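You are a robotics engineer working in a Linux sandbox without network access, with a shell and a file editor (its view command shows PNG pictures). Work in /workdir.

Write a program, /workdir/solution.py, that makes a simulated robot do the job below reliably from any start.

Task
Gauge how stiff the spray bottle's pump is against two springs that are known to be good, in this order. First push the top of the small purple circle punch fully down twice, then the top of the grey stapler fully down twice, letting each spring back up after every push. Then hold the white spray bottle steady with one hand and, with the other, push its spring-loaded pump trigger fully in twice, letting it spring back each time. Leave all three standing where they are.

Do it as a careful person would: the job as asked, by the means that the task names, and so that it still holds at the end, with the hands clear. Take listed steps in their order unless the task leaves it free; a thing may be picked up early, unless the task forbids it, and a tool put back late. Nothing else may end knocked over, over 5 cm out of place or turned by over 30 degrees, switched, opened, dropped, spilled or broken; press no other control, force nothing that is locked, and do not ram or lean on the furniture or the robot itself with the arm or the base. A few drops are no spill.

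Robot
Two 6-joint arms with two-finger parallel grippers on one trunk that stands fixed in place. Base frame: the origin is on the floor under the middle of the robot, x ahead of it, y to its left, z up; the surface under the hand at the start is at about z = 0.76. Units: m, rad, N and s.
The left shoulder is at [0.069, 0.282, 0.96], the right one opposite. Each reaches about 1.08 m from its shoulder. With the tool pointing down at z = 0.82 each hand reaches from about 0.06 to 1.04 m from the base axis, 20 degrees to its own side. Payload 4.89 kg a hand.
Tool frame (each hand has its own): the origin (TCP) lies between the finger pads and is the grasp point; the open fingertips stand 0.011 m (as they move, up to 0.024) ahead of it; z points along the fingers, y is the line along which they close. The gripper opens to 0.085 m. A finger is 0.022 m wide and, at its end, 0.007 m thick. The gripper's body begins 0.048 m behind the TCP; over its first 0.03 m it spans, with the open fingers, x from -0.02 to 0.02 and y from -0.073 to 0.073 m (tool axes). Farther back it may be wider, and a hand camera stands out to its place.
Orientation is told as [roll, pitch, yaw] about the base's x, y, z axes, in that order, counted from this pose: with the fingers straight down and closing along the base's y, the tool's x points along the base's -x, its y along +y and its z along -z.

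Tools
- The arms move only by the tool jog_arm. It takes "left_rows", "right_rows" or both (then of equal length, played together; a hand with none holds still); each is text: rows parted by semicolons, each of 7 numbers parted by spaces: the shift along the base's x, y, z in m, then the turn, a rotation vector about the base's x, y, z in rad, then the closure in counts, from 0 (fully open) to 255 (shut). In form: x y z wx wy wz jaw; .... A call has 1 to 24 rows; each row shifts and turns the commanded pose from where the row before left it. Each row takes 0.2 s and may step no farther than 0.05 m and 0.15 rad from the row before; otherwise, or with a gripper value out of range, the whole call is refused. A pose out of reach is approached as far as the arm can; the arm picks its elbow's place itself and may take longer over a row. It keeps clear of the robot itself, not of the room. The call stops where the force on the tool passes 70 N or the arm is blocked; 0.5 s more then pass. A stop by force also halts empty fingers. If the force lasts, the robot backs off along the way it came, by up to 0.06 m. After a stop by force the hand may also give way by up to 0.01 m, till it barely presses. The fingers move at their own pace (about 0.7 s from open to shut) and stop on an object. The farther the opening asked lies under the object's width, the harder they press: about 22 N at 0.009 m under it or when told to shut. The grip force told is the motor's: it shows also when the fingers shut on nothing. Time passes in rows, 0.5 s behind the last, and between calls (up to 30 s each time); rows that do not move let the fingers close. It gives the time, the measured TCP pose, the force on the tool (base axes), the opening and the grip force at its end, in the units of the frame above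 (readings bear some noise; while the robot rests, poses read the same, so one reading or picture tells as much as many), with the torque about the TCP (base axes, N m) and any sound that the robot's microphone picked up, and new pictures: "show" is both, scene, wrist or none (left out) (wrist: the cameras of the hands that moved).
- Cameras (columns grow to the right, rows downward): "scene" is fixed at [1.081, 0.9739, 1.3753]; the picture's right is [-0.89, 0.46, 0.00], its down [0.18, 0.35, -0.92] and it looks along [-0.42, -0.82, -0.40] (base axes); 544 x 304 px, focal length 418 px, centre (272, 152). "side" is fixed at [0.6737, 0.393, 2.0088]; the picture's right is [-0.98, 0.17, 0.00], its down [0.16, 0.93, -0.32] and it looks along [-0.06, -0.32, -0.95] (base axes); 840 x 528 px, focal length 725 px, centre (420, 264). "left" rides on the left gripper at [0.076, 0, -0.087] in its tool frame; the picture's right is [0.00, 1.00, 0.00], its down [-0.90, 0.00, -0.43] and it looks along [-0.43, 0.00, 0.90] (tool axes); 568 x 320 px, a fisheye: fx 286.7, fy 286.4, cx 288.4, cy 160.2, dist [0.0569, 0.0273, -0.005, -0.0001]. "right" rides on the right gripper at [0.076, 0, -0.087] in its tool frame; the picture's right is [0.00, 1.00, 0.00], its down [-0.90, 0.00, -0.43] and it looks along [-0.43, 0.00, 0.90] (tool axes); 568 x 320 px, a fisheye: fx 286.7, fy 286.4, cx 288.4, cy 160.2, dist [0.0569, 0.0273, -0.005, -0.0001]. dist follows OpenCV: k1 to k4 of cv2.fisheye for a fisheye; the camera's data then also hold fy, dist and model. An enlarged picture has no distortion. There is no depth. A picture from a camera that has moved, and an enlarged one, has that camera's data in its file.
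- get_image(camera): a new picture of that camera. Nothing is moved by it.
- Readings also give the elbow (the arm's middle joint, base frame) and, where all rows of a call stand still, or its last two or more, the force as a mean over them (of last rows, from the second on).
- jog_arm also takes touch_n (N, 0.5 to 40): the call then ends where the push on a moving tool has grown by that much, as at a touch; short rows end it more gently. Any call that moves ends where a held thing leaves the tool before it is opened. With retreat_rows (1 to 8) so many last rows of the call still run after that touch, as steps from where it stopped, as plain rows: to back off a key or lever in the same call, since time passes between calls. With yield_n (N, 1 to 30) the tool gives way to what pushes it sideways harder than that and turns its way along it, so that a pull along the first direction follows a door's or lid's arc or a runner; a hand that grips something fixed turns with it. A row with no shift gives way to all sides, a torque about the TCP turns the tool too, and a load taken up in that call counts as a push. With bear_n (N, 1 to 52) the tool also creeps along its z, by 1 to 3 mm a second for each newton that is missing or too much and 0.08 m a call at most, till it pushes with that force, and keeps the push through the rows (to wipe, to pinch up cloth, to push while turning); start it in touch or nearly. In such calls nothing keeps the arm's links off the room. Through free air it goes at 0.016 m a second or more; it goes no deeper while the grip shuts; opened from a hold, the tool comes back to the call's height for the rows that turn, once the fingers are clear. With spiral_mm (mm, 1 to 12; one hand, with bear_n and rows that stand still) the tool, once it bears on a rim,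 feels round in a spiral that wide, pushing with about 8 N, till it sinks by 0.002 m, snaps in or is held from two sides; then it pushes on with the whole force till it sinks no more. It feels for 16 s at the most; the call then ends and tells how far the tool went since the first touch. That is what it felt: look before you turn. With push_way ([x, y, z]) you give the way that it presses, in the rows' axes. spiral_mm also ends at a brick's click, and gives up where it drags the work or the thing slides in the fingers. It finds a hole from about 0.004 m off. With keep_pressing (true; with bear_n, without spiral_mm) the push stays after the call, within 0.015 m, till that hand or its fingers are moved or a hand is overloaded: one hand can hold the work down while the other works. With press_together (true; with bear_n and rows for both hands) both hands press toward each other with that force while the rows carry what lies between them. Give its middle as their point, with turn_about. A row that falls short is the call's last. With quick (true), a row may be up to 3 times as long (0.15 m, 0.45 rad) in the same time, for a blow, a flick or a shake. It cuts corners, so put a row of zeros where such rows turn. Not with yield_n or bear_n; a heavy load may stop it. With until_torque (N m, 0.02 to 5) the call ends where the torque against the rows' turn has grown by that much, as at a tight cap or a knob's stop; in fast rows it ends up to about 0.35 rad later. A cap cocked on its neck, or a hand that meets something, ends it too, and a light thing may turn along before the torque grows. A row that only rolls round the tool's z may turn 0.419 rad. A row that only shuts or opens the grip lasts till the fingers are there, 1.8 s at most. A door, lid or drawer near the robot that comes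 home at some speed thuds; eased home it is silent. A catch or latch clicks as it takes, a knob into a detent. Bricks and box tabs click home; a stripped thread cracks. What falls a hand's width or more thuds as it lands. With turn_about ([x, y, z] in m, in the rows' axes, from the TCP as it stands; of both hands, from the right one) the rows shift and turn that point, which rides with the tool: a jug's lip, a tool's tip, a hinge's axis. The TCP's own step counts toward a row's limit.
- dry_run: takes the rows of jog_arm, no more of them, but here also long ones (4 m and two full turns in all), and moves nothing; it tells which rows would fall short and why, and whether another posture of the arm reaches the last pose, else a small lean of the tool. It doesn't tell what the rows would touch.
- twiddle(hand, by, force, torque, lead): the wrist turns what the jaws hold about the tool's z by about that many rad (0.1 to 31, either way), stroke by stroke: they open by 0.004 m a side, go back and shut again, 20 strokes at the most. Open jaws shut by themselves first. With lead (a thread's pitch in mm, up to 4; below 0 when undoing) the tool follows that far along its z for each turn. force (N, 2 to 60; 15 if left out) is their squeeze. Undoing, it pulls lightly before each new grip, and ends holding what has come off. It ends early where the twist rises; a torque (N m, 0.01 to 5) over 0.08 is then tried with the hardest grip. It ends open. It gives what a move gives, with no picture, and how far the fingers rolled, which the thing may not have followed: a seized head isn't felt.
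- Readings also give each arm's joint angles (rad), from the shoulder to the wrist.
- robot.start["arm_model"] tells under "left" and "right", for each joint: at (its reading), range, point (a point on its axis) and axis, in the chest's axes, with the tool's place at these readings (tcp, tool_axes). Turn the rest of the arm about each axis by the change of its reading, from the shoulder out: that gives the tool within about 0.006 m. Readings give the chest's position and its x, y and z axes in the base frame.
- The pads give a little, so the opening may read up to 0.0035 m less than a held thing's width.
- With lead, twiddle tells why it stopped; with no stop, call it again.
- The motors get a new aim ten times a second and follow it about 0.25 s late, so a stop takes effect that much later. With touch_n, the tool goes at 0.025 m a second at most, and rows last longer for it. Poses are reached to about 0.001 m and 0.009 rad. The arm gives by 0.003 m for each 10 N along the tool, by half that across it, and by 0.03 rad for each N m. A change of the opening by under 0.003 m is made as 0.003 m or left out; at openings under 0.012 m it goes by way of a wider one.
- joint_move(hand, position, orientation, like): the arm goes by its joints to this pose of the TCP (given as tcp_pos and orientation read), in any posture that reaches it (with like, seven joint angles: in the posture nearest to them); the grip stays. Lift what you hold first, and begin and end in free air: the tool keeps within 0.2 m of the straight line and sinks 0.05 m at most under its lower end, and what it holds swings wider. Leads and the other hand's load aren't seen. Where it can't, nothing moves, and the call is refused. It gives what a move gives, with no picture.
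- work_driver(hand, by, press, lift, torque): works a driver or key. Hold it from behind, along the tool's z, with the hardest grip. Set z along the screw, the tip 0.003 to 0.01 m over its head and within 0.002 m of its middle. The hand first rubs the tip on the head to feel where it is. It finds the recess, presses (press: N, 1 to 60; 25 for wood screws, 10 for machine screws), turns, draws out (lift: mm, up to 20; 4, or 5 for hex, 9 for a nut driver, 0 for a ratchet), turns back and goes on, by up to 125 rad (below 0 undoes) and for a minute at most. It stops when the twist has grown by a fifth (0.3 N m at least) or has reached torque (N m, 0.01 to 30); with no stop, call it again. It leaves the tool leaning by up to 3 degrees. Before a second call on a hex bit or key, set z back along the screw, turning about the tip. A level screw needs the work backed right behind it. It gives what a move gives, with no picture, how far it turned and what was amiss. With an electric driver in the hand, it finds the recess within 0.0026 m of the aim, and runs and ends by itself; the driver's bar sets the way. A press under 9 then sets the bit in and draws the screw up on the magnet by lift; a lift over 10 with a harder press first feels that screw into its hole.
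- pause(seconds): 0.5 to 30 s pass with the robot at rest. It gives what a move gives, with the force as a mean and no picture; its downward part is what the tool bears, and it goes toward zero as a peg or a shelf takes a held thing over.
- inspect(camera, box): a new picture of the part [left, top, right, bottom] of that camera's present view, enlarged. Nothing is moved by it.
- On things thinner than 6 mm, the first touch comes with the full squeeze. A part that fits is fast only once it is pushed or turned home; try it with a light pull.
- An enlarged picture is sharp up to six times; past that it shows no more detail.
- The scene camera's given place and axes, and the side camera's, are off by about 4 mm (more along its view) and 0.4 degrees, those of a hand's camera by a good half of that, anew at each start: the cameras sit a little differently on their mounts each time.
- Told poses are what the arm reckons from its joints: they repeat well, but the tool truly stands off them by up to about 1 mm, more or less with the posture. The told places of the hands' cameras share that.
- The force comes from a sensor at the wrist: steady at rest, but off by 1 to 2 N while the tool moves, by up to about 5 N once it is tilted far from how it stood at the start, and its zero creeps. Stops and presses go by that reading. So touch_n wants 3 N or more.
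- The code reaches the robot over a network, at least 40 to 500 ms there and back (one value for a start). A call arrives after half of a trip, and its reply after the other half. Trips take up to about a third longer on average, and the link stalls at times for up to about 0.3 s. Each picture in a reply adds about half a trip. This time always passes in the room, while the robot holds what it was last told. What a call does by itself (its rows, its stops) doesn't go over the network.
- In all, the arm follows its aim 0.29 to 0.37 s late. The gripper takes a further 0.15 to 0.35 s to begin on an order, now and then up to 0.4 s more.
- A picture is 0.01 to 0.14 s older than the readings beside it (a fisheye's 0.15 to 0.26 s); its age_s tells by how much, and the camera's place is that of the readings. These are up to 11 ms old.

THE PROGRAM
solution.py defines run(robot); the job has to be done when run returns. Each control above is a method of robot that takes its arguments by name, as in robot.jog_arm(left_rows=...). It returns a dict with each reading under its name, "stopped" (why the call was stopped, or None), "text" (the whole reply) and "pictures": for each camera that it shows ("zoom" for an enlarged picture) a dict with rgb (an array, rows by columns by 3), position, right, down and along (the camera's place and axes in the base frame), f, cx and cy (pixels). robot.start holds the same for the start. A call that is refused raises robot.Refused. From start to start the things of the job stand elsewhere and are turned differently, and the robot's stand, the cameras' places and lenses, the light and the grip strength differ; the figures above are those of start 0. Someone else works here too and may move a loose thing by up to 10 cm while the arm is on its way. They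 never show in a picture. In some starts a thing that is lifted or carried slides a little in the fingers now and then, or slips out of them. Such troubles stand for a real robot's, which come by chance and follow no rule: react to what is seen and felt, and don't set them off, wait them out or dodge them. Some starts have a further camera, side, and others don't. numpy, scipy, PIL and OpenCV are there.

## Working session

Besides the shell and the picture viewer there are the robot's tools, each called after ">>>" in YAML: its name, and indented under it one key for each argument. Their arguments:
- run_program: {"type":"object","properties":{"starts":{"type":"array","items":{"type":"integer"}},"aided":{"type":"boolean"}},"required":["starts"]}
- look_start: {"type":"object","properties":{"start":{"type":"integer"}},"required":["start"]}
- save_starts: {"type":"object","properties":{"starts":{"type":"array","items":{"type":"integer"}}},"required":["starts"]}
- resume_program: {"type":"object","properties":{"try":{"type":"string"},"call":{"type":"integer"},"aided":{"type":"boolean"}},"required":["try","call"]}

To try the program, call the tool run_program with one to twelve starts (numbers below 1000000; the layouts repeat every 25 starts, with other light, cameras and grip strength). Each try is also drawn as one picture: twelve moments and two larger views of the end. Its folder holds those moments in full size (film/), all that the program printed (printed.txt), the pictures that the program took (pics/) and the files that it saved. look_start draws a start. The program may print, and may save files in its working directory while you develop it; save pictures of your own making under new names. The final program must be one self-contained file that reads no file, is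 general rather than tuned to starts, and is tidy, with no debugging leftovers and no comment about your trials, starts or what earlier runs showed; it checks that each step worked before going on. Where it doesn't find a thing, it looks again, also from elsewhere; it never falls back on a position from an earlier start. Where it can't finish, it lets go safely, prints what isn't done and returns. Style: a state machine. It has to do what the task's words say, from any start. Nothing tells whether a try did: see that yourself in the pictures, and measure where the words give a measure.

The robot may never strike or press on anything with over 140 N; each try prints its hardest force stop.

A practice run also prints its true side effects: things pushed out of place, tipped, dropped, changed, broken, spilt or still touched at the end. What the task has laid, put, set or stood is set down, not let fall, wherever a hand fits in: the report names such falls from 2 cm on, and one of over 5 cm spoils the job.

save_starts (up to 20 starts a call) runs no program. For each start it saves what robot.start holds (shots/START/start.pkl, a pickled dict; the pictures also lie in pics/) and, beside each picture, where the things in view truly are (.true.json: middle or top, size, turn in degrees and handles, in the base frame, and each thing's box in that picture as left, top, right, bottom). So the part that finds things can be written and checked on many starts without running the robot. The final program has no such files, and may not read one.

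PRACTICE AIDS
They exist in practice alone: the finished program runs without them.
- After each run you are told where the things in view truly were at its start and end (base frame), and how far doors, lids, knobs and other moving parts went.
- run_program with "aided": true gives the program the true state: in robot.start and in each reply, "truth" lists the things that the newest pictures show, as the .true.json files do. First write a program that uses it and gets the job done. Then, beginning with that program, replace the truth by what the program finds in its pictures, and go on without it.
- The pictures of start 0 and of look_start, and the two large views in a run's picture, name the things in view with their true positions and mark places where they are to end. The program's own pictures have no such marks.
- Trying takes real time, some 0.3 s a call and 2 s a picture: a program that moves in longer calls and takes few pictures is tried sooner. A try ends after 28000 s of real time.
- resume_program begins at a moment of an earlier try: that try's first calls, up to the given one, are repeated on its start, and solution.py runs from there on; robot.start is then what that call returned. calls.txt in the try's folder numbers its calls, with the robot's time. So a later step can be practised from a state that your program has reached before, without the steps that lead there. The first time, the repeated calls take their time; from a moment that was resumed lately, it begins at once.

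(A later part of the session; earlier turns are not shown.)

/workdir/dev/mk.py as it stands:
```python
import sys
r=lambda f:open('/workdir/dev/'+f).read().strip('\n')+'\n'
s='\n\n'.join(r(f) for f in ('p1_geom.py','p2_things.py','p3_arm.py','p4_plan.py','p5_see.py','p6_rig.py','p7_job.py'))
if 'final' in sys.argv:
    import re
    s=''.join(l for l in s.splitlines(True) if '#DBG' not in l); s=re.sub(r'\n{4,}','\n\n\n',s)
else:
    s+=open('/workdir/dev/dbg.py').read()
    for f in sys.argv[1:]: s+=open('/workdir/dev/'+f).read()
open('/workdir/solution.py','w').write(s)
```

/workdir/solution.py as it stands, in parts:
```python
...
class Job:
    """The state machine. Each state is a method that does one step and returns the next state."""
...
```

View /workdir/dev/v.png

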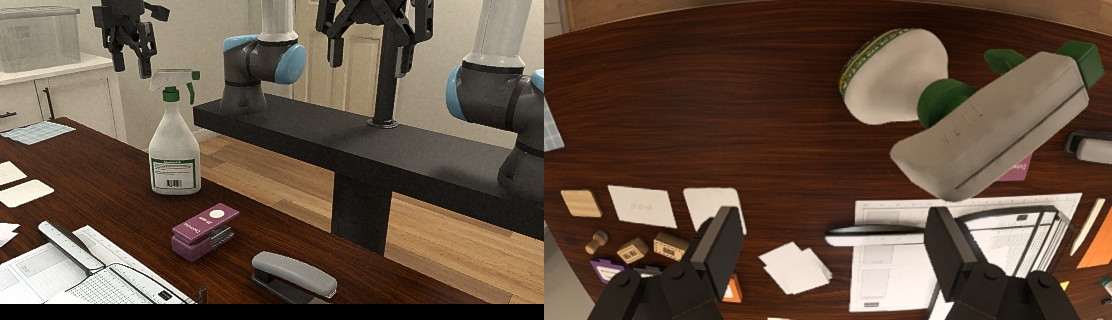

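>>> run_program:
  starts: [5012,5013,5014,5015,5016,5017,5018,5019,5020,5021,5022,5023]

```text
start 5012: the program ran to its end; ended at 309 s after 174 calls; force stops 0; side effects: none; picture: runs/018_start5012/film.png
truly, at the start (base frame, m): punch lever middle [0.602, 0.0, 0.801], turned to -0.0 degrees (shut 0.0, open 8.0); stapler arm middle [0.605, 0.198, 0.801], turned to -0.0 degrees (shut 0.0, open 9.0); spray bottle middle [0.598, -0.18, 0.895], turned 31.0 degrees; spray bottle trigger middle [0.566, -0.199, 0.985], turned to -0.0 degrees (shut 0.0, open 20.0); stapler middle [0.605, 0.2, 0.776], turned -90.0 degrees; bone folder middle [0.793, 0.272, 0.763], turned -4.0 degrees; orange box blank middle [0.815, 0.385, 0.76], its own corners [[0.71, 0.451, 0.761], [0.704, 0.33, 0.761], [0.92, 0.319, 0.761], [0.926, 0.439, 0.761]], 100% lying open; swing-out ruler middle [0.769, -0.162, 0.773], turned to 0.0 degrees (shut 88.0, open 0.0); circle punch middle [0.605, 0.0, 0.775], turned -90.0 degrees; clear guide rail middle [0.917, 0.148, 0.813], turned to 91.0 degrees (shut 0.0, open 92.0); grid sheet middle [0.848, 0.001, 0.76], its own corners [[0.708, 0.217, 0.76], [0.708, -0.215, 0.76], [0.988, -0.215, 0.76], [0.988, 0.217, 0.76]], 100% lying open; scoring board middle [0.916, 0.033, 0.774], turned -90.0 degrees; white box blank middle [0.92, 0.032, 0.779], its own corners [[0.8, 0.064, 0.779], [0.83, -0.053, 0.779], [1.039, 0.0, 0.779], [1.01, 0.117, 0.779]], 100% lying open; folded paper slip middle [0.867, -0.301, 0.769], its own corners [[0.824, -0.282, 0.762], [0.859, -0.348, 0.762], [0.861, -0.347, 0.763], [0.826, -0.281, 0.763]], 52% lying open; scored card base middle [0.81, 0.545, 0.76], its own corners [[0.7, 0.611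, 0.761], [0.705, 0.471, 0.761], [0.92, 0.479, 0.761], [0.916, 0.618, 0.761]], 100% lying open; pulpboard coaster middle [0.735, -0.44, 0.761], turned -88.0 degrees
truly, at the end (base frame, m): punch lever middle [0.603, 0.0, 0.801], turned to -0.0 degrees (shut 0.0, open 8.0); stapler arm middle [0.605, 0.197, 0.801], turned to -0.0 degrees (shut 0.0, open 9.0); spray bottle middle [0.597, -0.179, 0.895], turned 31.0 degrees; spray bottle trigger middle [0.566, -0.198, 0.985], turned to -0.0 degrees (shut 0.0, open 20.0)
truly, parts that move: punch lever turns from 0 (shut) to 8 (open) degrees: -0 at the start, -0 to 8.5 on the way, -0 at the end; stapler arm turns from 0 (shut) to 9 (open) degrees: -0 at the start, -0 to 9 on the way, -0 at the end; spray bottle trigger turns from 0 (shut) to 20 (open) degrees: -0 at the start, -0 to 20 on the way, -0 at the end; swing-out ruler turns from 88 (shut) to 0 (open) degrees: 0 at the start, 0 to 0 on the way, 0 at the end; clear guide rail turns from 0 (shut) to 92 (open) degrees: 91 at the start, 91 to 91 on the way, 91 at the end; punch ram slides from 0 (shut) to 11 (open) mm: -0 at the start, -0 to -0 on the way, -0 at the end
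circle punch: 2 full pushes of 11 mm, 14.5 N when fully in, 0.82 N/mm
stapler: 2 full pushes of 15 mm, 5.5 N when fully in, 0.26 N/mm
spray bottle: 2 full pushes of 12 mm, 11.3 N when fully in, 0.42 N/mm

start 5013: the program ran to its end; ended at 345 s after 178 calls; force stops 0; side effects: none; picture: runs/018_start5013/film.png
truly, at the start (base frame, m): punch lever middle [0.602, 0.0, 0.801], turned to -0.0 degrees (shut 0.0, open 8.0); stapler arm middle [0.605, 0.199, 0.801], turned to -0.0 degrees (shut 0.0, open 9.0); spray bottle middle [0.519, -0.297, 0.895], turned -94.0 degrees; spray bottle trigger middle [0.521, -0.26, 0.985], turned to -0.0 degrees (shut 0.0, open 20.0); stapler middle [0.605, 0.2, 0.776], turned -90.0 degrees; bone folder middle [0.793, 0.272, 0.763], turned -4.0 degrees; pulpboard coaster middle [0.735, -0.44, 0.761], turned -88.0 degrees; rubber stamp middle [0.822, -0.455, 0.773], turned -81.0 degrees; punch ram middle [0.58, 0.0, 0.785], slid to -0.0 (shut 0.0, open 0.011); circle punch middle [0.605, 0.0, 0.775], turned -90.0 degrees; orange box blank middle [0.815, 0.385, 0.76], its own corners [[0.71, 0.451, 0.761], [0.704, 0.33, 0.761], [0.92, 0.319, 0.761], [0.926, 0.44, 0.761]], 100% lying open; rubber stamp middle [0.807, -0.538, 0.773], turned -111.0 degrees; paper offcut middle [0.855, -0.321, 0.76], its own corners [[0.791, -0.316, 0.76], [0.829, -0.38, 0.76], [0.919, -0.326, 0.76], [0.881, -0.262, 0.76]], 100% lying open; clear guide rail middle [0.917, 0.149, 0.813], turned to 91.0 degrees (shut 0.0, open 92.0); folded paper slip middle [0.867, -0.301, 0.769], its own corners [[0.824, -0.281, 0.762], [0.859, -0.348, 0.762], [0.861, -0.347, 0.763], [0.826, -0.281, 0.763]], 52% lying open; folded scrap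 paper middle [0.864, -0.312, 0.763], its own corners [[0.804, -0.289, 0.76], [0.856, -0.375, 0.76], [0.856, -0.374, 0.761], [0.805, -0.289, 0.761]], 51% lying open
truly, at the end (base frame, m): punch lever middle [0.602, 0.0, 0.801], turned to -0.0 degrees (shut 0.0, open 8.0); stapler arm middle [0.605, 0.197, 0.801], turned to -0.0 degrees (shut 0.0, open 9.0); spray bottle middle [0.52, -0.301, 0.895], turned -94.0 degrees; spray bottle trigger middle [0.522, -0.264, 0.985], turned to -0.0 degrees (shut 0.0, open 20.0)
truly, parts that move: punch lever turns from 0 (shut) to 8 (open) degrees: -0 at the start, -0 to 8.5 on the way, -0 at the end; stapler arm turns from 0 (shut) to 9 (open) degrees: -0 at the start, -0 to 9 on the way, -0 at the end; spray bottle trigger turns from 0 (shut) to 20 (open) degrees: -0 at the start, -0 to 20 on the way, -0 at the end; punch ram slides from 0 (shut) to 11 (open) mm: -0 at the start, -0 to 9.5 on the way, -0 at the end; clear guide rail turns from 0 (shut) to 92 (open) degrees: 91 at the start, 91 to 91 on the way, 91 at the end; swing-out ruler turns from 88 (shut) to 0 (open) degrees: 0 at the start, 0 to 0 on the way, 0 at the end; orange ink pad lid turns from 0 (shut) to 150 (open) degrees: -0 at the start, -0 to -0 on the way, -0 at the end
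circle punch: 2 full pushes of 11 mm, 14.8 N when fully in, 0.81 N/mm
stapler: 2 full pushes of 15 mm, 5.7 N when fully in, 0.27 N/mm
spray bottle: 2 full pushes of 11 mm, 12.5 N when fully in, 0.49 N/mm

start 5014: the program ran to its end; ended at 309 s after 171 calls; force stops 0; side effects: none; picture: runs/018_start5014/film.png
truly, at the start (base frame, m): punch lever middle [0.702, 0.05, 0.801], turned to -0.0 degrees (shut 0.0, open 8.0); stapler arm middle [0.705, 0.248, 0.801], turned to -0.0 degrees (shut 0.0, open 9.0); spray bottle middle [0.726, -0.056, 0.895], turned 114.0 degrees; spray bottle trigger middle [0.741, -0.09, 0.985], turned to -0.0 degrees (shut 0.0, open 20.0); punch ram middle [0.68, 0.05, 0.785], slid to -0.0 (shut 0.0, open 0.011); stapler middle [0.705, 0.25, 0.776], turned -90.0 degrees; circle punch middle [0.705, 0.05, 0.775], turned -90.0 degrees; bone folder middle [0.893, 0.322, 0.763], turned -4.0 degrees; orange box blank middle [0.915, 0.435, 0.76], its own corners [[0.81, 0.501, 0.761], [0.804, 0.38, 0.761], [1.02, 0.369, 0.761], [1.026, 0.489, 0.761]], 100% lying open; swing-out ruler middle [0.869, -0.112, 0.773], turned to 0.0 degrees (shut 88.0, open 0.0); scored card base middle [0.91, 0.595, 0.76], its own corners [[0.8, 0.661, 0.761], [0.805, 0.521, 0.761], [1.02, 0.529, 0.761], [1.016, 0.668, 0.761]], 100% lying open
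truly, at the end (base frame, m): punch lever middle [0.703, 0.05, 0.801], turned to -0.0 degrees (shut 0.0, open 8.0); stapler arm middle [0.705, 0.247, 0.801], turned to -0.0 degrees (shut 0.0, open 9.0); spray bottle middle [0.726, -0.055, 0.895], turned 114.0 degrees; spray bottle trigger middle [0.741, -0.089, 0.985], turned to -0.0 degrees (shut 0.0, open 20.0)
truly, parts that move: punch lever turns from 0 (shut) to 8 (open) degrees: -0 at the start, -0 to 8.5 on the way, -0 at the end; stapler arm turns from 0 (shut) to 9 (open) degrees: -0 at the start, -0 to 9 on the way, -0 at the end; spray bottle trigger turns from 0 (shut) to 20 (open) degrees: -0 at the start, -0 to 20 on the way, -0 at the end; punch ram slides from 0 (shut) to 11 (open) mm: -0 at the start, -0 to 9.5 on the way, -0 at the end; swing-out ruler turns from 88 (shut) to 0 (open) degrees: 0 at the start, 0 to 0 on the way, 0 at the end; clear guide rail turns from 0 (shut) to 92 (open) degrees: 91 at the start, 91 to 91 on the way, 91 at the end; orange ink pad lid turns from 0 (shut) to 150 (open) degrees: -0 at the start, -0 to -0 on the way, -0 at the end
circle punch: 2 full pushes of 11 mm, 15.2 N when fully in, 0.93 N/mm
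stapler: 2 full pushes of 16 mm, 5.2 N when fully in, 0.25 N/mm
spray bottle: 2 full pushes of 12 mm, 11.7 N when fully in, 0.34 N/mm

start 5015: the program ran to its end; ended at 353 s after 180 calls; force stops 0; side effects: none; picture: runs/018_start5015/film.png
truly, at the start (base frame, m): punch lever middle [0.652, -0.05, 0.801], turned to -0.0 degrees (shut 0.0, open 8.0); stapler arm middle [0.655, 0.149, 0.801], turned to -0.0 degrees (shut 0.0, open 9.0); spray bottle middle [0.555, -0.489, 0.895], turned -135.0 degrees; spray bottle trigger middle [0.58, -0.463, 0.985], turned to -0.0 degrees (shut 0.0, open 20.0); stapler middle [0.655, 0.15, 0.776], turned -90.0 degrees; circle punch middle [0.655, -0.05, 0.775], turned -90.0 degrees; swing-out ruler middle [0.819, -0.212, 0.773], turned to 0.0 degrees (shut 88.0, open 0.0); pulpboard coaster middle [0.785, -0.49, 0.761], turned -88.0 degrees; bone folder middle [0.843, 0.222, 0.763], turned -4.0 degrees
truly, at the end (base frame, m): punch lever middle [0.654, -0.05, 0.801], turned to -0.0 degrees (shut 0.0, open 8.0); stapler arm middle [0.655, 0.147, 0.801], turned to -0.0 degrees (shut 0.0, open 9.0); spray bottle middle [0.554, -0.49, 0.895], turned -134.0 degrees; spray bottle trigger middle [0.58, -0.464, 0.985], turned to -0.0 degrees (shut 0.0, open 20.0)
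truly, parts that move: punch lever turns from 0 (shut) to 8 (open) degrees: -0 at the start, -0 to 8.5 on the way, -0 at the end; stapler arm turns from 0 (shut) to 9 (open) degrees: -0 at the start, -0 to 9 on the way, -0 at the end; spray bottle trigger turns from 0 (shut) to 20 (open) degrees: -0 at the start, -0 to 20 on the way, -0 at the end; swing-out ruler turns from 88 (shut) to 0 (open) degrees: 0 at the start, 0 to 0 on the way, 0 at the end; clear guide rail turns from 0 (shut) to 92 (open) degrees: 91 at the start, 91 to 91 on the way, 91 at the end; punch ram slides from 0 (shut) to 11 (open) mm: -0 at the start, -0 to -0 on the way, -0 at the end; orange ink pad lid turns from 0 (shut) to 150 (open) degrees: -0 at the start, -0 to -0 on the way, -0 at the end
circle punch: 2 full pushes of 11 mm, 14.9 N when fully in, 0.88 N/mm
stapler: 2 full pushes of 15 mm, 5.4 N when fully in, 0.25 N/mm
spray bottle: 2 full pushes of 12 mm, 11.2 N when fully in, 0.45 N/mm

start 5016: the program ran to its end; ended at 357 s after 183 calls; force stops 0; side effects: none; picture: runs/018_start5016/film.png
truly, at the start (base frame, m): punch lever middle [0.652, 0.0, 0.801], turned to -0.0 degrees (shut 0.0, open 8.0); stapler arm middle [0.655, 0.198, 0.801], turned to -0.0 degrees (shut 0.0, open 9.0); spray bottle middle [0.588, -0.15, 0.895], turned 108.0 degrees; spray bottle trigger middle [0.599, -0.185, 0.985], turned to -0.0 degrees (shut 0.0, open 20.0); orange box blank middle [0.865, 0.385, 0.76], its own corners [[0.76, 0.451, 0.761], [0.754, 0.33, 0.761], [0.97, 0.319, 0.761], [0.976, 0.439, 0.761]], 100% lying open; bone folder middle [0.843, 0.272, 0.763], turned -4.0 degrees; stapler middle [0.655, 0.2, 0.776], turned -90.0 degrees; scored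 card base middle [0.86, 0.545, 0.76], its own corners [[0.75, 0.611, 0.761], [0.755, 0.471, 0.761], [0.97, 0.479, 0.761], [0.966, 0.618, 0.761]], 100% lying open; punch ram middle [0.63, 0.0, 0.785], slid to -0.0 (shut 0.0, open 0.011); glue stick cap middle [1.04, 0.47, 0.839], turned -70.0 degrees; circle punch middle [0.655, 0.0, 0.775], turned -90.0 degrees; clear guide rail middle [0.967, 0.148, 0.813], turned to 91.0 degrees (shut 0.0, open 92.0); glue stick middle [1.04, 0.47, 0.801], turned -70.0 degrees; swing-out ruler middle [0.819, -0.162, 0.773], turned to 0.0 degrees (shut 88.0, open 0.0); purple card sheet middle [0.86, 0.715, 0.76], its own corners [[0.755, 0.788, 0.761], [0.75, 0.649, 0.761], [0.966, 0.641, 0.761], [0.97, 0.781, 0.761]], 100% lying open
truly, at the end (base frame, m): punch lever middle [0.652, 0.0, 0.801], turned to -0.0 degrees (shut 0.0, open 8.0); stapler arm middle [0.655, 0.197, 0.801], turned to -0.0 degrees (shut 0.0, open 9.0); spray bottle middle [0.587, -0.148, 0.895], turned 108.0 degrees; spray bottle trigger middle [0.599, -0.183, 0.985], turned to -0.0 degrees (shut 0.0, open 20.0)
truly, parts that move: punch lever turns from 0 (shut) to 8 (open) degrees: -0 at the start, -0 to 8.5 on the way, -0 at the end; stapler arm turns from 0 (shut) to 9 (open) degrees: -0 at the start, -0 to 9 on the way, -0 at the end; spray bottle trigger turns from 0 (shut) to 20 (open) degrees: -0 at the start, -0 to 20 on the way, -0 at the end; punch ram slides from 0 (shut) to 11 (open) mm: -0 at the start, -0 to -0 on the way, -0 at the end; clear guide rail turns from 0 (shut) to 92 (open) degrees: 91 at the start, 91 to 91 on the way, 91 at the end; swing-out ruler turns from 88 (shut) to 0 (open) degrees: 0 at the start, 0 to 0 on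 the way, 0 at the end; orange ink pad lid turns from 0 (shut) to 150 (open) degrees: -0 at the start, -0 to -0 on the way, -0 at the end
circle punch: 2 full pushes of 11 mm, 15.5 N when fully in, 0.92 N/mm
stapler: 2 full pushes of 16 mm, 5.4 N when fully in, 0.27 N/mm
spray bottle: 2 full pushes of 11 mm, 11.5 N when fully in, 0.25 N/mm

start 5017: the program ran to its end; ended at 300 s after 191 calls; force stops 0; side effects: none; picture: runs/018_start5017/film.png
truly, at the start (base frame, m): punch lever middle [0.652, 0.0, 0.801], turned to -0.0 degrees (shut 0.0, open 8.0); stapler arm middle [0.655, 0.198, 0.801], turned to -0.0 degrees (shut 0.0, open 9.0); spray bottle middle [0.681, -0.366, 0.895], turned -111.0 degrees; spray bottle trigger middle [0.694, -0.332, 0.985], turned to -0.0 degrees (shut 0.0, open 20.0); stapler middle [0.655, 0.2, 0.776], turned -90.0 degrees; pulpboard coaster middle [0.785, -0.44, 0.761], turned -88.0 degrees; circle punch middle [0.655, 0.0, 0.775], turned -90.0 degrees; swing-out ruler middle [0.819, -0.162, 0.773], turned to 0.0 degrees (shut 88.0, open 0.0); rubber stamp middle [0.872, -0.455, 0.773], turned -81.0 degrees; paper offcut middle [0.905, -0.321, 0.76], its own corners [[0.841, -0.316, 0.76], [0.879, -0.38, 0.76], [0.969, -0.326, 0.76], [0.931, -0.262, 0.76]], 100% lying open; bone folder middle [0.843, 0.272, 0.763], turned -4.0 degrees; folded paper slip middle [0.917, -0.301, 0.769], its own corners [[0.874, -0.282, 0.762], [0.909, -0.348, 0.762], [0.911, -0.347, 0.763], [0.876, -0.281, 0.763]], 52% lying open; folded scrap paper middle [0.913, -0.312, 0.763], its own corners [[0.854, -0.289, 0.76], [0.906, -0.375, 0.76], [0.906, -0.375, 0.761], [0.855, -0.289, 0.761]], 51% lying open; note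 card middle [0.782, -0.585, 0.76], its own corners [[0.747, -0.52, 0.76], [0.74, -0.647, 0.76], [0.817, -0.651, 0.76], [0.823, -0.524, 0.76]], 100% lying open
truly, at the end (base frame, m): punch lever middle [0.654, -0.001, 0.801], turned to -0.0 degrees (shut 0.0, open 8.0); stapler arm middle [0.655, 0.197, 0.801], turned to -0.0 degrees (shut 0.0, open 9.0); spray bottle middle [0.682, -0.367, 0.895], turned -112.0 degrees; spray bottle trigger middle [0.695, -0.333, 0.985], turned to -0.0 degrees (shut 0.0, open 20.0)
truly, parts that move: punch lever turns from 0 (shut) to 8 (open) degrees: -0 at the start, -0 to 8.5 on the way, -0 at the end; stapler arm turns from 0 (shut) to 9 (open) degrees: -0 at the start, -0 to 9 on the way, -0 at the end; spray bottle trigger turns from 0 (shut) to 20 (open) degrees: -0 at the start, -0 to 20 on the way, -0 at the end; swing-out ruler turns from 88 (shut) to 0 (open) degrees: 0 at the start, 0 to 0 on the way, 0 at the end; clear guide rail turns from 0 (shut) to 92 (open) degrees: 91 at the start, 91 to 91 on the way, 91 at the end; punch ram slides from 0 (shut) to 11 (open) mm: -0 at the start, -0 to -0 on the way, -0 at the end; orange ink pad lid turns from 0 (shut) to 150 (open) degrees: -0 at the start, -0 to -0 on the way, -0 at the end; black ink pad lid turns from 0 (shut) to 150 (open) degrees: -0 at the start, -0 to -0 on the way, -0 at the end
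circle punch: 2 full pushes of 11 mm, 15.6 N when fully in, 0.90 N/mm
stapler: 2 full pushes of 16 mm, 5.3 N when fully in, 0.24 N/mm
spray bottle: 2 full pushes of 12 mm, 11.1 N when fully in, 0.41 N/mm

start 5018: the program ran to its end; ended at 326 s after 173 calls; force stops 0; side effects: none; picture: runs/018_start5018/film.png
truly, at the start (base frame, m): punch lever middle [0.602, 0.05, 0.801], turned to -0.0 degrees (shut 0.0, open 8.0); stapler arm middle [0.605, 0.248, 0.801], turned to -0.0 degrees (shut 0.0, open 9.0); spray bottle middle [0.612, -0.386, 0.895], turned -41.0 degrees; spray bottle trigger middle [0.584, -0.362, 0.985], turned to -0.0 degrees (shut 0.0, open 20.0); stapler middle [0.605, 0.25, 0.776], turned -90.0 degrees; pulpboard coaster middle [0.735, -0.39, 0.761], turned -88.0 degrees; rubber stamp middle [0.822, -0.405, 0.773], turned -81.0 degrees; punch ram middle [0.58, 0.05, 0.785], slid to -0.0 (shut 0.0, open 0.011); circle punch middle [0.605, 0.05, 0.775], turned -90.0 degrees; rubber stamp middle [0.807, -0.488, 0.773], turned -111.0 degrees; paper offcut middle [0.855, -0.271, 0.76], its own corners [[0.791, -0.266, 0.76], [0.829, -0.33, 0.76], [0.919, -0.276, 0.76], [0.881, -0.212, 0.76]], 100% lying open; note card middle [0.732, -0.535, 0.76], its own corners [[0.697, -0.47, 0.76], [0.691, -0.597, 0.76], [0.767, -0.601, 0.76], [0.773, -0.474, 0.76]], 100% lying open; folded paper slip middle [0.867, -0.251, 0.769], its own corners [[0.824, -0.232, 0.762], [0.859, -0.298, 0.762], [0.861, -0.297, 0.763], [0.826, -0.231, 0.763]], 52% lying open; folded scrap paper middle [0.863, -0.262, 0.763], its own corners [[0.804, -0.239, 0.76], [0.856, -0.325, 0.76], [0.856, -0.325, 0.761], [0.805, -0.239, 0.761]], 51%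 lying open; bone folder middle [0.793, 0.322, 0.763], turned -4.0 degrees; orange ink pad lid middle [0.908, -0.43, 0.776], turned to -0.0 degrees (shut 0.0, open 150.0)
truly, at the end (base frame, m): punch lever middle [0.603, 0.05, 0.801], turned to -0.0 degrees (shut 0.0, open 8.0); stapler arm middle [0.605, 0.247, 0.801], turned to -0.0 degrees (shut 0.0, open 9.0); spray bottle middle [0.612, -0.387, 0.895], turned -41.0 degrees; spray bottle trigger middle [0.584, -0.363, 0.985], turned to -0.0 degrees (shut 0.0, open 20.0)
truly, parts that move: punch lever turns from 0 (shut) to 8 (open) degrees: -0 at the start, -0 to 8.5 on the way, -0 at the end; stapler arm turns from 0 (shut) to 9 (open) degrees: -0 at the start, -0 to 9 on the way, -0 at the end; spray bottle trigger turns from 0 (shut) to 20 (open) degrees: -0 at the start, -0 to 20 on the way, -0 at the end; punch ram slides from 0 (shut) to 11 (open) mm: -0 at the start, -0 to -0 on the way, -0 at the end; orange ink pad lid turns from 0 (shut) to 150 (open) degrees: -0 at the start, -0 to -0 on the way, -0 at the end; swing-out ruler turns from 88 (shut) to 0 (open) degrees: 0 at the start, 0 to 0 on the way, 0 at the end; clear guide rail turns from 0 (shut) to 92 (open) degrees: 91 at the start, 91 to 91 on the way, 91 at the end
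circle punch: 2 full pushes of 11 mm, 15.6 N when fully in, 0.95 N/mm
stapler: 2 full pushes of 15 mm, 5.0 N when fully in, 0.25 N/mm
spray bottle: 2 full pushes of 12 mm, 11.3 N when fully in, 0.38 N/mm

start 5019: the program ran to its end; ended at 297 s after 182 calls; force stops 0; side effects: none; picture: runs/018_start5019/film.png
truly, at the start (base frame, m): punch lever middle [0.652, -0.05, 0.801], turned to -0.0 degrees (shut 0.0, open 8.0); stapler arm middle [0.655, 0.149, 0.801], turned to -0.0 degrees (shut 0.0, open 9.0); spray bottle middle [0.656, -0.43, 0.895], turned -157.0 degrees; spray bottle trigger middle [0.69, -0.416, 0.985], turned to -0.0 degrees (shut 0.0, open 20.0); stapler middle [0.655, 0.15, 0.776], turned -90.0 degrees; circle punch middle [0.655, -0.05, 0.775], turned -90.0 degrees; swing-out ruler middle [0.819, -0.212, 0.773], turned to 0.0 degrees (shut 88.0, open 0.0); pulpboard coaster middle [0.785, -0.49, 0.761], turned -88.0 degrees
truly, at the end (base frame, m): punch lever middle [0.653, -0.05, 0.801], turned to -0.0 degrees (shut 0.0, open 8.0); stapler arm middle [0.655, 0.147, 0.801], turned to -0.0 degrees (shut 0.0, open 9.0); spray bottle middle [0.655, -0.431, 0.895], turned -157.0 degrees; spray bottle trigger middle [0.689, -0.416, 0.985], turned to -0.0 degrees (shut 0.0, open 20.0)
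truly, parts that move: punch lever turns from 0 (shut) to 8 (open) degrees: -0 at the start, -0 to 8.5 on the way, -0 at the end; stapler arm turns from 0 (shut) to 9 (open) degrees: -0 at the start, -0 to 9 on the way, -0 at the end; spray bottle trigger turns from 0 (shut) to 20 (open) degrees: -0 at the start, -0 to 20 on the way, -0 at the end; swing-out ruler turns from 88 (shut) to 0 (open) degrees: 0 at the start, 0 to 0 on the way, 0 at the end; clear guide rail turns from 0 (shut) to 92 (open) degrees: 91 at the start, 91 to 91 on the way, 91 at the end; punch ram slides from 0 (shut) to 11 (open) mm: -0 at the start, -0 to -0 on the way, -0 at the end; orange ink pad lid turns from 0 (shut) to 150 (open) degrees: -0 at the start, -0 to -0 on the way, -0 at the end
circle punch: 2 full pushes of 11 mm, 15.1 N when fully in, 0.90 N/mm
stapler: 2 full pushes of 15 mm, 5.5 N when fully in, 0.26 N/mm
spray bottle: 2 full pushes of 12 mm, 10.9 N when fully in, 0.43 N/mm

start 5020: the program ran to its end; ended at 303 s after 180 calls; force stops 0; side effects: none; picture: runs/018_start5020/film.png
truly, at the start (base frame, m): punch lever middle [0.652, 0.0, 0.801], turned to -0.0 degrees (shut 0.0, open 8.0); stapler arm middle [0.655, 0.198, 0.801], turned to -0.0 degrees (shut 0.0, open 9.0); spray bottle middle [0.639, -0.315, 0.895], turned -109.0 degrees; spray bottle trigger middle [0.65, -0.28, 0.985], turned to -0.0 degrees (shut 0.0, open 20.0); stapler middle [0.655, 0.2, 0.776], turned -90.0 degrees; swing-out ruler middle [0.819, -0.162, 0.773], turned to 0.0 degrees (shut 88.0, open 0.0); circle punch middle [0.655, 0.0, 0.775], turned -90.0 degrees; pulpboard coaster middle [0.785, -0.44, 0.761], turned -88.0 degrees; folded paper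 slip middle [0.917, -0.301, 0.769], its own corners [[0.874, -0.282, 0.762], [0.909, -0.348, 0.762], [0.911, -0.347, 0.763], [0.876, -0.281, 0.763]], 52% lying open; paper offcut middle [0.905, -0.321, 0.76], its own corners [[0.841, -0.316, 0.76], [0.879, -0.38, 0.76], [0.969, -0.326, 0.76], [0.931, -0.262, 0.76]], 100% lying open; folded scrap paper middle [0.913, -0.312, 0.763], its own corners [[0.854, -0.289, 0.76], [0.906, -0.375, 0.76], [0.906, -0.375, 0.761], [0.855, -0.289, 0.761]], 51% lying open
truly, at the end (base frame, m): punch lever middle [0.653, 0.0, 0.801], turned to -0.0 degrees (shut 0.0, open 8.0); stapler arm middle [0.655, 0.197, 0.801], turned to -0.0 degrees (shut 0.0, open 9.0); spray bottle middle [0.639, -0.318, 0.895], turned -108.0 degrees; spray bottle trigger middle [0.651, -0.284, 0.985], turned to -0.0 degrees (shut 0.0, open 20.0)
truly, parts that move: punch lever turns from 0 (shut) to 8 (open) degrees: -0 at the start, -0 to 8.5 on the way, -0 at the end; stapler arm turns from 0 (shut) to 9 (open) degrees: -0 at the start, -0 to 9 on the way, -0 at the end; spray bottle trigger turns from 0 (shut) to 20 (open) degrees: -0 at the start, -0 to 20 on the way, -0 at the end; swing-out ruler turns from 88 (shut) to 0 (open) degrees: 0 at the start, 0 to 0 on the way, 0 at the end; clear guide rail turns from 0 (shut) to 92 (open) degrees: 91 at the start, 91 to 91 on the way, 91 at the end; punch ram slides from 0 (shut) to 11 (open) mm: -0 at the start, -0 to -0 on the way, -0 at the end; orange ink pad lid turns from 0 (shut) to 150 (open) degrees: -0 at the start, -0 to -0 on the way, -0 at the end
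circle punch: 2 full pushes of 11 mm, 14.4 N when fully in, 0.79 N/mm
stapler: 2 full pushes of 16 mm, 5.1 N when fully in, 0.22 N/mm
spray bottle: 2 full pushes of 12 mm, 11.1 N when fully in, 0.37 N/mm

start 5021: the program ran to its end; ended at 298 s after 178 calls; force stops 0; side effects: none; picture: runs/018_start5021/film.png
truly, at the start (base frame, m): punch lever middle [0.702, 0.0, 0.801], turned to -0.0 degrees (shut 0.0, open 8.0); stapler arm middle [0.705, 0.198, 0.801], turned to -0.0 degrees (shut 0.0, open 9.0); spray bottle middle [0.573, -0.073, 0.895], turned -113.0 degrees; spray bottle trigger middle [0.587, -0.039, 0.985], turned to -0.0 degrees (shut 0.0, open 20.0); stapler middle [0.705, 0.2, 0.776], turned -90.0 degrees; circle punch middle [0.705, 0.0, 0.775], turned -90.0 degrees; bone folder middle [0.893, 0.272, 0.763], turned -4.0 degrees; swing-out ruler middle [0.869, -0.162, 0.773], turned to 0.0 degrees (shut 88.0, open 0.0)
truly, at the end (base frame, m): punch lever middle [0.702, 0.0, 0.801], turned to -0.0 degrees (shut 0.0, open 8.0); stapler arm middle [0.705, 0.197, 0.801], turned to -0.0 degrees (shut 0.0, open 9.0); spray bottle middle [0.572, -0.074, 0.895], turned -113.0 degrees; spray bottle trigger middle [0.587, -0.041, 0.985], turned to -0.0 degrees (shut 0.0, open 20.0)
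truly, parts that move: punch lever turns from 0 (shut) to 8 (open) degrees: -0 at the start, -0 to 8.5 on the way, -0 at the end; stapler arm turns from 0 (shut) to 9 (open) degrees: -0 at the start, -0 to 9 on the way, -0 at the end; spray bottle trigger turns from 0 (shut) to 20 (open) degrees: -0 at the start, -0 to 20 on the way, -0 at the end; swing-out ruler turns from 88 (shut) to 0 (open) degrees: 0 at the start, 0 to 0 on the way, 0 at the end; clear guide rail turns from 0 (shut) to 92 (open) degrees: 91 at the start, 91 to 91 on the way, 91 at the end; punch ram slides from 0 (shut) to 11 (open) mm: -0 at the start, -0 to -0 on the way, -0 at the end
circle punch: 2 full pushes of 12 mm, 14.8 N when fully in, 0.87 N/mm
stapler: 2 full pushes of 15 mm, 5.4 N when fully in, 0.27 N/mm
spray bottle: 2 full pushes of 12 mm, 11.6 N when fully in, 0.39 N/mm

start 5022: the program ran to its end; ended at 291 s after 175 calls; force stops 0; side effects: none; picture: runs/018_start5022/film.png
truly, at the start (base frame, m): punch lever middle [0.602, 0.0, 0.801], turned to -0.0 degrees (shut 0.0, open 8.0); stapler arm middle [0.605, 0.198, 0.801], turned to -0.0 degrees (shut 0.0, open 9.0); spray bottle middle [0.499, -0.002, 0.895], turned -102.0 degrees; spray bottle trigger middle [0.506, 0.034, 0.985], turned to -0.0 degrees (shut 0.0, open 20.0); stapler middle [0.605, 0.2, 0.776], turned -90.0 degrees; circle punch middle [0.605, 0.0, 0.775], turned -90.0 degrees; orange box blank middle [0.815, 0.385, 0.76], its own corners [[0.71, 0.451, 0.761], [0.704, 0.33, 0.761], [0.92, 0.319, 0.761], [0.926, 0.439, 0.761]], 100% lying open; bone folder middle [0.793, 0.272, 0.763], turned -4.0 degrees; swing-out ruler middle [0.769, -0.162, 0.773], turned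 to 0.0 degrees (shut 88.0, open 0.0); scored card base middle [0.81, 0.545, 0.76], its own corners [[0.7, 0.611, 0.761], [0.705, 0.471, 0.761], [0.92, 0.479, 0.761], [0.916, 0.618, 0.761]], 100% lying open
truly, at the end (base frame, m): punch lever middle [0.603, 0.0, 0.801], turned to -0.0 degrees (shut 0.0, open 8.0); stapler arm middle [0.605, 0.197, 0.801], turned to -0.0 degrees (shut 0.0, open 9.0); spray bottle middle [0.499, -0.003, 0.895], turned -100.0 degrees; spray bottle trigger middle [0.505, 0.033, 0.985], turned to -0.0 degrees (shut 0.0, open 20.0)
truly, parts that move: punch lever turns from 0 (shut) to 8 (open) degrees: -0 at the start, -0 to 8.5 on the way, -0 at the end; stapler arm turns from 0 (shut) to 9 (open) degrees: -0 at the start, -0 to 9 on the way, -0 at the end; spray bottle trigger turns from 0 (shut) to 20 (open) degrees: -0 at the start, -0 to 20 on the way, -0 at the end; swing-out ruler turns from 88 (shut) to 0 (open) degrees: 0 at the start, 0 to 0 on the way, 0 at the end; clear guide rail turns from 0 (shut) to 92 (open) degrees: 91 at the start, 91 to 91 on the way, 91 at the end; punch ram slides from 0 (shut) to 11 (open) mm: -0 at the start, -0 to -0 on the way, -0 at the end
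circle punch: 2 full pushes of 12 mm, 14.8 N when fully in, 0.83 N/mm
stapler: 2 full pushes of 15 mm, 5.3 N when fully in, 0.24 N/mm
spray bottle: 2 full pushes of 11 mm, 12.6 N when fully in, 0.41 N/mm

start 5023: the program ran to its end; ended at 324 s after 174 calls; force stops 0; side effects: none; picture: runs/018_start5023/film.png
truly, at the start (base frame, m): punch lever middle [0.702, 0.0, 0.801], turned to -0.0 degrees (shut 0.0, open 8.0); stapler arm middle [0.705, 0.198, 0.801], turned to -0.0 degrees (shut 0.0, open 9.0); spray bottle middle [0.762, -0.307, 0.895], turned -35.0 degrees; spray bottle trigger middle [0.732, -0.286, 0.985], turned to -0.0 degrees (shut 0.0, open 20.0); stapler middle [0.705, 0.2, 0.776], turned -90.0 degrees; swing-out ruler middle [0.869, -0.162, 0.773], turned to 0.0 degrees (shut 88.0, open 0.0); circle punch middle [0.705, 0.0, 0.775], turned -90.0 degrees; pulpboard coaster middle [0.835, -0.44, 0.761], turned -88.0 degrees
truly, at the end (base frame, m): punch lever middle [0.702, 0.0, 0.801], turned to -0.0 degrees (shut 0.0, open 8.0); stapler arm middle [0.705, 0.197, 0.801], turned to -0.0 degrees (shut 0.0, open 9.0); spray bottle middle [0.764, -0.305, 0.895], turned -35.0 degrees; spray bottle trigger middle [0.734, -0.284, 0.985], turned to -0.0 degrees (shut 0.0, open 20.0)
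truly, parts that move: punch lever turns from 0 (shut) to 8 (open) degrees: -0 at the start, -0 to 8.5 on the way, -0 at the end; stapler arm turns from 0 (shut) to 9 (open) degrees: -0 at the start, -0 to 9 on the way, -0 at the end; spray bottle trigger turns from 0 (shut) to 20 (open) degrees: -0 at the start, -0 to 20 on the way, -0 at the end; swing-out ruler turns from 88 (shut) to 0 (open) degrees: 0 at the start, 0 to 0 on the way, 0 at the end; clear guide rail turns from 0 (shut) to 92 (open) degrees: 91 at the start, 91 to 91 on the way, 91 at the end; punch ram slides from 0 (shut) to 11 (open) mm: -0 at the start, -0 to -0 on the way, -0 at the end; orange ink pad lid turns from 0 (shut) to 150 (open) degrees: -0 at the start, -0 to -0 on the way, -0 at the end
circle punch: 2 full pushes of 11 mm, 15.0 N when fully in, 0.84 N/mm
stapler: 2 full pushes of 15 mm, 5.7 N when fully in, 0.25 N/mm
spray bottle: 2 full pushes of 11 mm, 12.1 N when fully in, 0.52 N/mm
```

```bash
cd /workdir; python3 - <<'EOF'
import json,glob,pickle,collections
C=collections.Counter()
for g in glob.glob('shots/*/pics/*.true.json')+glob.glob('runs/*/pics/*.true.json'):
    T=json.load(open(g))['things']; lev=[t for t in T if t['name']=='punch lever']
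    for t in T:
        if 'punch' in t['name']:
            off=tuple(round(a-b,2) for a,b in zip(t['centre'],lev[0]['centre'])) if lev else None
            C[t['name'],off,str(t.get('shut_open'))]+=1
for f in glob.glob('runs/*/*.pkl'):
    try: d=pickle.load(open(f,'rb'))
    except Exception: continue
    T=d.get('truth') if isinstance(d,dict) else None
    if not T: continue
    for t in T:
        if 'punch' in t['name']: C['aided '+t['name'],tuple(round(a,2) for a in t['centre']),str(t.get('shut_open'))+' now %s'%t.get('now')]+=1
for k,v in sorted(C.items(),key=str): print(k,v)
EOF
grep -E "STATE|click" runs/012_start318/log.txt
```

```text
('aided circle punch', (0.66, 0.0, 0.78), 'None now None') 14
('aided circle punch', (0.7, 0.0, 0.78), 'None now None') 9
('aided punch lever', (0.65, 0.0, 0.8), '[0.0, 8.0] now -0.0') 18
('aided punch lever', (0.7, 0.0, 0.8), '[0.0, 8.0] now -0.0') 9
('aided punch ram', (0.63, 0.0, 0.79), '[0.0, 0.011] now -0.0') 1
('circle punch', (0.0, 0.0, -0.03), 'None') 160
('punch lever', (0.0, 0.0, 0.0), '[0.0, 8.0]') 164
('punch ram', (-0.02, 0.0, -0.02), '[0.0, 0.011]') 36
STATE lift_hands 0.0
STATE survey 4.1
STATE choose_step 7.8
STATE push_punch 7.8
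! jog_arm heard: click
! jog_arm heard: click
STATE choose_step 109.9
STATE push_stapler 109.9
STATE choose_step 194.6
STATE hold_bottle 194.6
STATE push_trigger 213.8
! jog_arm heard: click
! jog_arm heard: click
STATE let_go 296.5
STATE choose_step 305.2
STATE final_check 305.2
```

```bash
cd /workdir/dev; cp ../solution.py final_copy.py; md5sum final_copy.py; cat > ram_test.py <<'EOF'
_R=[]; _rp=read_push
def show(tag):
    seen={}
    for cam in ('scene','side','left','right'):
        try: o=_R[0].get_image(camera=cam)
        except Exception as e: continue
        for t in o.get('truth',[]):
            if 'punch' in t['name']: seen[t['name'],tuple(t['centre'])]=t.get('now')
    print(tag,seen)
def read_push(thing,d,f):
    p=_rp(thing,d,f)
    if p: show('bottom')
    return p
_ft=Job.find_things
def ft(s): _ft(s); show('lookout')
Job.find_things=ft
Job.push_stapler=lambda s:None
_run3=run
def run(robot):
    _R.append(robot); _run3(robot)
EOF
python3 mk.py ram_test.py
```

```text
2d36cb159771e68439d738d7a55cdc4f  final_copy.py
```

>>> run_program:
  starts: [5018]
  aided: true

```text
start 5018: the program ran to its end; ended at 118 s after 69 calls; force stops 0; side effects: none; picture: runs/019_start5018/film.png
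truly, at the start (base frame, m): punch lever middle [0.602, 0.05, 0.801], turned to -0.0 degrees (shut 0.0, open 8.0); stapler arm middle [0.605, 0.248, 0.801], turned to -0.0 degrees (shut 0.0, open 9.0); spray bottle middle [0.612, -0.386, 0.895], turned -41.0 degrees; spray bottle trigger middle [0.584, -0.362, 0.985], turned to -0.0 degrees (shut 0.0, open 20.0); stapler middle [0.605, 0.25, 0.776], turned -90.0 degrees; pulpboard coaster middle [0.735, -0.39, 0.761], turned -88.0 degrees; rubber stamp middle [0.822, -0.405, 0.773], turned -81.0 degrees; punch ram middle [0.58, 0.05, 0.785], slid to -0.0 (shut 0.0, open 0.011); circle punch middle [0.605, 0.05, 0.775], turned -90.0 degrees; rubber stamp middle [0.807, -0.488, 0.773], turned -111.0 degrees; paper offcut middle [0.855, -0.271, 0.76], its own corners [[0.791, -0.266, 0.76], [0.829, -0.33, 0.76], [0.919, -0.276, 0.76], [0.881, -0.212, 0.76]], 100% lying open; note card middle [0.732, -0.535, 0.76], its own corners [[0.697, -0.47, 0.76], [0.691, -0.597, 0.76], [0.767, -0.601, 0.76], [0.773, -0.474, 0.76]], 100% lying open; folded paper slip middle [0.867, -0.251, 0.769], its own corners [[0.824, -0.232, 0.762], [0.859, -0.298, 0.762], [0.861, -0.297, 0.763], [0.826, -0.231, 0.763]], 52% lying open; folded scrap paper middle [0.863, -0.262, 0.763], its own corners [[0.804, -0.239, 0.76], [0.856, -0.325, 0.76], [0.856, -0.325, 0.761], [0.805, -0.239, 0.761]], 51% lying open; bone folder middle [0.793, 0.322, 0.763], turned -4.0 degrees; orange ink pad lid middle [0.908, -0.43, 0.776], turned to -0.0 degrees (shut 0.0, open 150.0)
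truly, at the end (base frame, m): punch lever middle [0.603, 0.05, 0.801], turned to -0.0 degrees (shut 0.0, open 8.0); stapler arm middle [0.605, 0.248, 0.801], turned to -0.0 degrees (shut 0.0, open 9.0); spray bottle middle [0.612, -0.386, 0.895], turned -41.0 degrees; spray bottle trigger middle [0.584, -0.362, 0.985], turned to -0.0 degrees (shut 0.0, open 20.0); circle punch middle [0.606, 0.05, 0.775], turned -90.0 degrees; stapler middle [0.605, 0.25, 0.776], turned -90.0 degrees; swing-out ruler middle [0.769, -0.112, 0.773], turned to 0.0 degrees (shut 88.0, open 0.0); grid sheet middle [0.848, 0.051, 0.76], its own corners [[0.708, 0.267, 0.76], [0.708, -0.165, 0.76], [0.988, -0.165, 0.76], [0.988, 0.267, 0.76]], 100% lying open
truly, parts that move: punch lever turns from 0 (shut) to 8 (open) degrees: -0 at the start, -0 to 8.5 on the way, -0 at the end; stapler arm turns from 0 (shut) to 9 (open) degrees: -0 at the start, -0 to -0 on the way, -0 at the end; spray bottle trigger turns from 0 (shut) to 20 (open) degrees: -0 at the start, -0 to -0 on the way, -0 at the end; punch ram slides from 0 (shut) to 11 (open) mm: -0 at the start, -0 to -0 on the way, -0 at the end; orange ink pad lid turns from 0 (shut) to 150 (open) degrees: -0 at the start, -0 to -0 on the way, -0 at the end; swing-out ruler turns from 88 (shut) to 0 (open) degrees: 0 at the start, 0 to 0 on the way, 0 at the end; clear guide rail turns from 0 (shut) to 92 (open) degrees: 91 at the start, 91 to 91 on the way, 91 at the end
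lookout {('punch lever', (0.602, 0.05, 0.801)): -0.0}
bottom {('punch lever', (0.602, 0.05, 0.794)): 8.5, ('circle punch', (0.606, 0.05, 0.775)): None}
bottom {('punch lever', (0.603, 0.05, 0.794)): 8.5, ('circle punch', (0.607, 0.05, 0.775)): None}
circle punch: 2 full pushes of 11 mm, 15.0 N when fully in, 0.86 N/mm
Not done: 2 of the stapler's pushes.
Not done: 2 of the spray bottle's pushes.
Not done: the last check that all three things stand upright.
```

>>> save_starts:
  starts: [5003,5007,5013,5014,5016,5018,5012]

```text
shots/5003: start.pkl, pics/000_scene.true.json, pics/000_right.true.json, pics/000_left.true.json, pics/000_side.true.json
shots/5007: start.pkl, pics/000_scene.true.json, pics/000_right.true.json, pics/000_left.true.json, pics/000_side.true.json
shots/5013: start.pkl, pics/000_scene.true.json, pics/000_right.true.json, pics/000_left.true.json, pics/000_side.true.json
shots/5014: start.pkl, pics/000_scene.true.json, pics/000_right.true.json, pics/000_left.true.json, pics/000_side.true.json
shots/5016: start.pkl, pics/000_scene.true.json, pics/000_right.true.json, pics/000_left.true.json, pics/000_side.true.json
shots/5018: start.pkl, pics/000_scene.true.json, pics/000_right.true.json, pics/000_left.true.json, pics/000_side.true.json
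shots/5012: start.pkl, pics/000_scene.true.json, pics/000_right.true.json, pics/000_left.true.json, pics/000_side.true.json
```

```bash
cd /workdir/dev; python3 mk.py final; md5sum ../solution.py final_copy.py
```

```text
2d36cb159771e68439d738d7a55cdc4f  ../solution.py
2d36cb159771e68439d738d7a55cdc4f  final_copy.py
```

```bash
cd /workdir; python3 - <<'EOF'
import json,glob
for s,r in ((5003,9.5),(5007,9.5),(5013,9.5),(5014,9.5),(5016,0),(5018,0),(5012,0)):
    print(s,'reported',r,[g.split('_')[-1].split('.')[0] for g in sorted(glob.glob(f'shots/{s}/pics/*.true.json')) if any(t['name']=='punch ram' for t in json.load(open(g))['things'])])
EOF
```

```text
5003 reported 9.5 ['left', 'right', 'scene', 'side']
5007 reported 9.5 ['left', 'right', 'scene', 'side']
5013 reported 9.5 ['left', 'right', 'scene', 'side']
5014 reported 9.5 ['left', 'right', 'scene', 'side']
5016 reported 0 ['left', 'right', 'scene', 'side']
5018 reported 0 ['left', 'right', 'scene', 'side']
5012 reported 0 []
```

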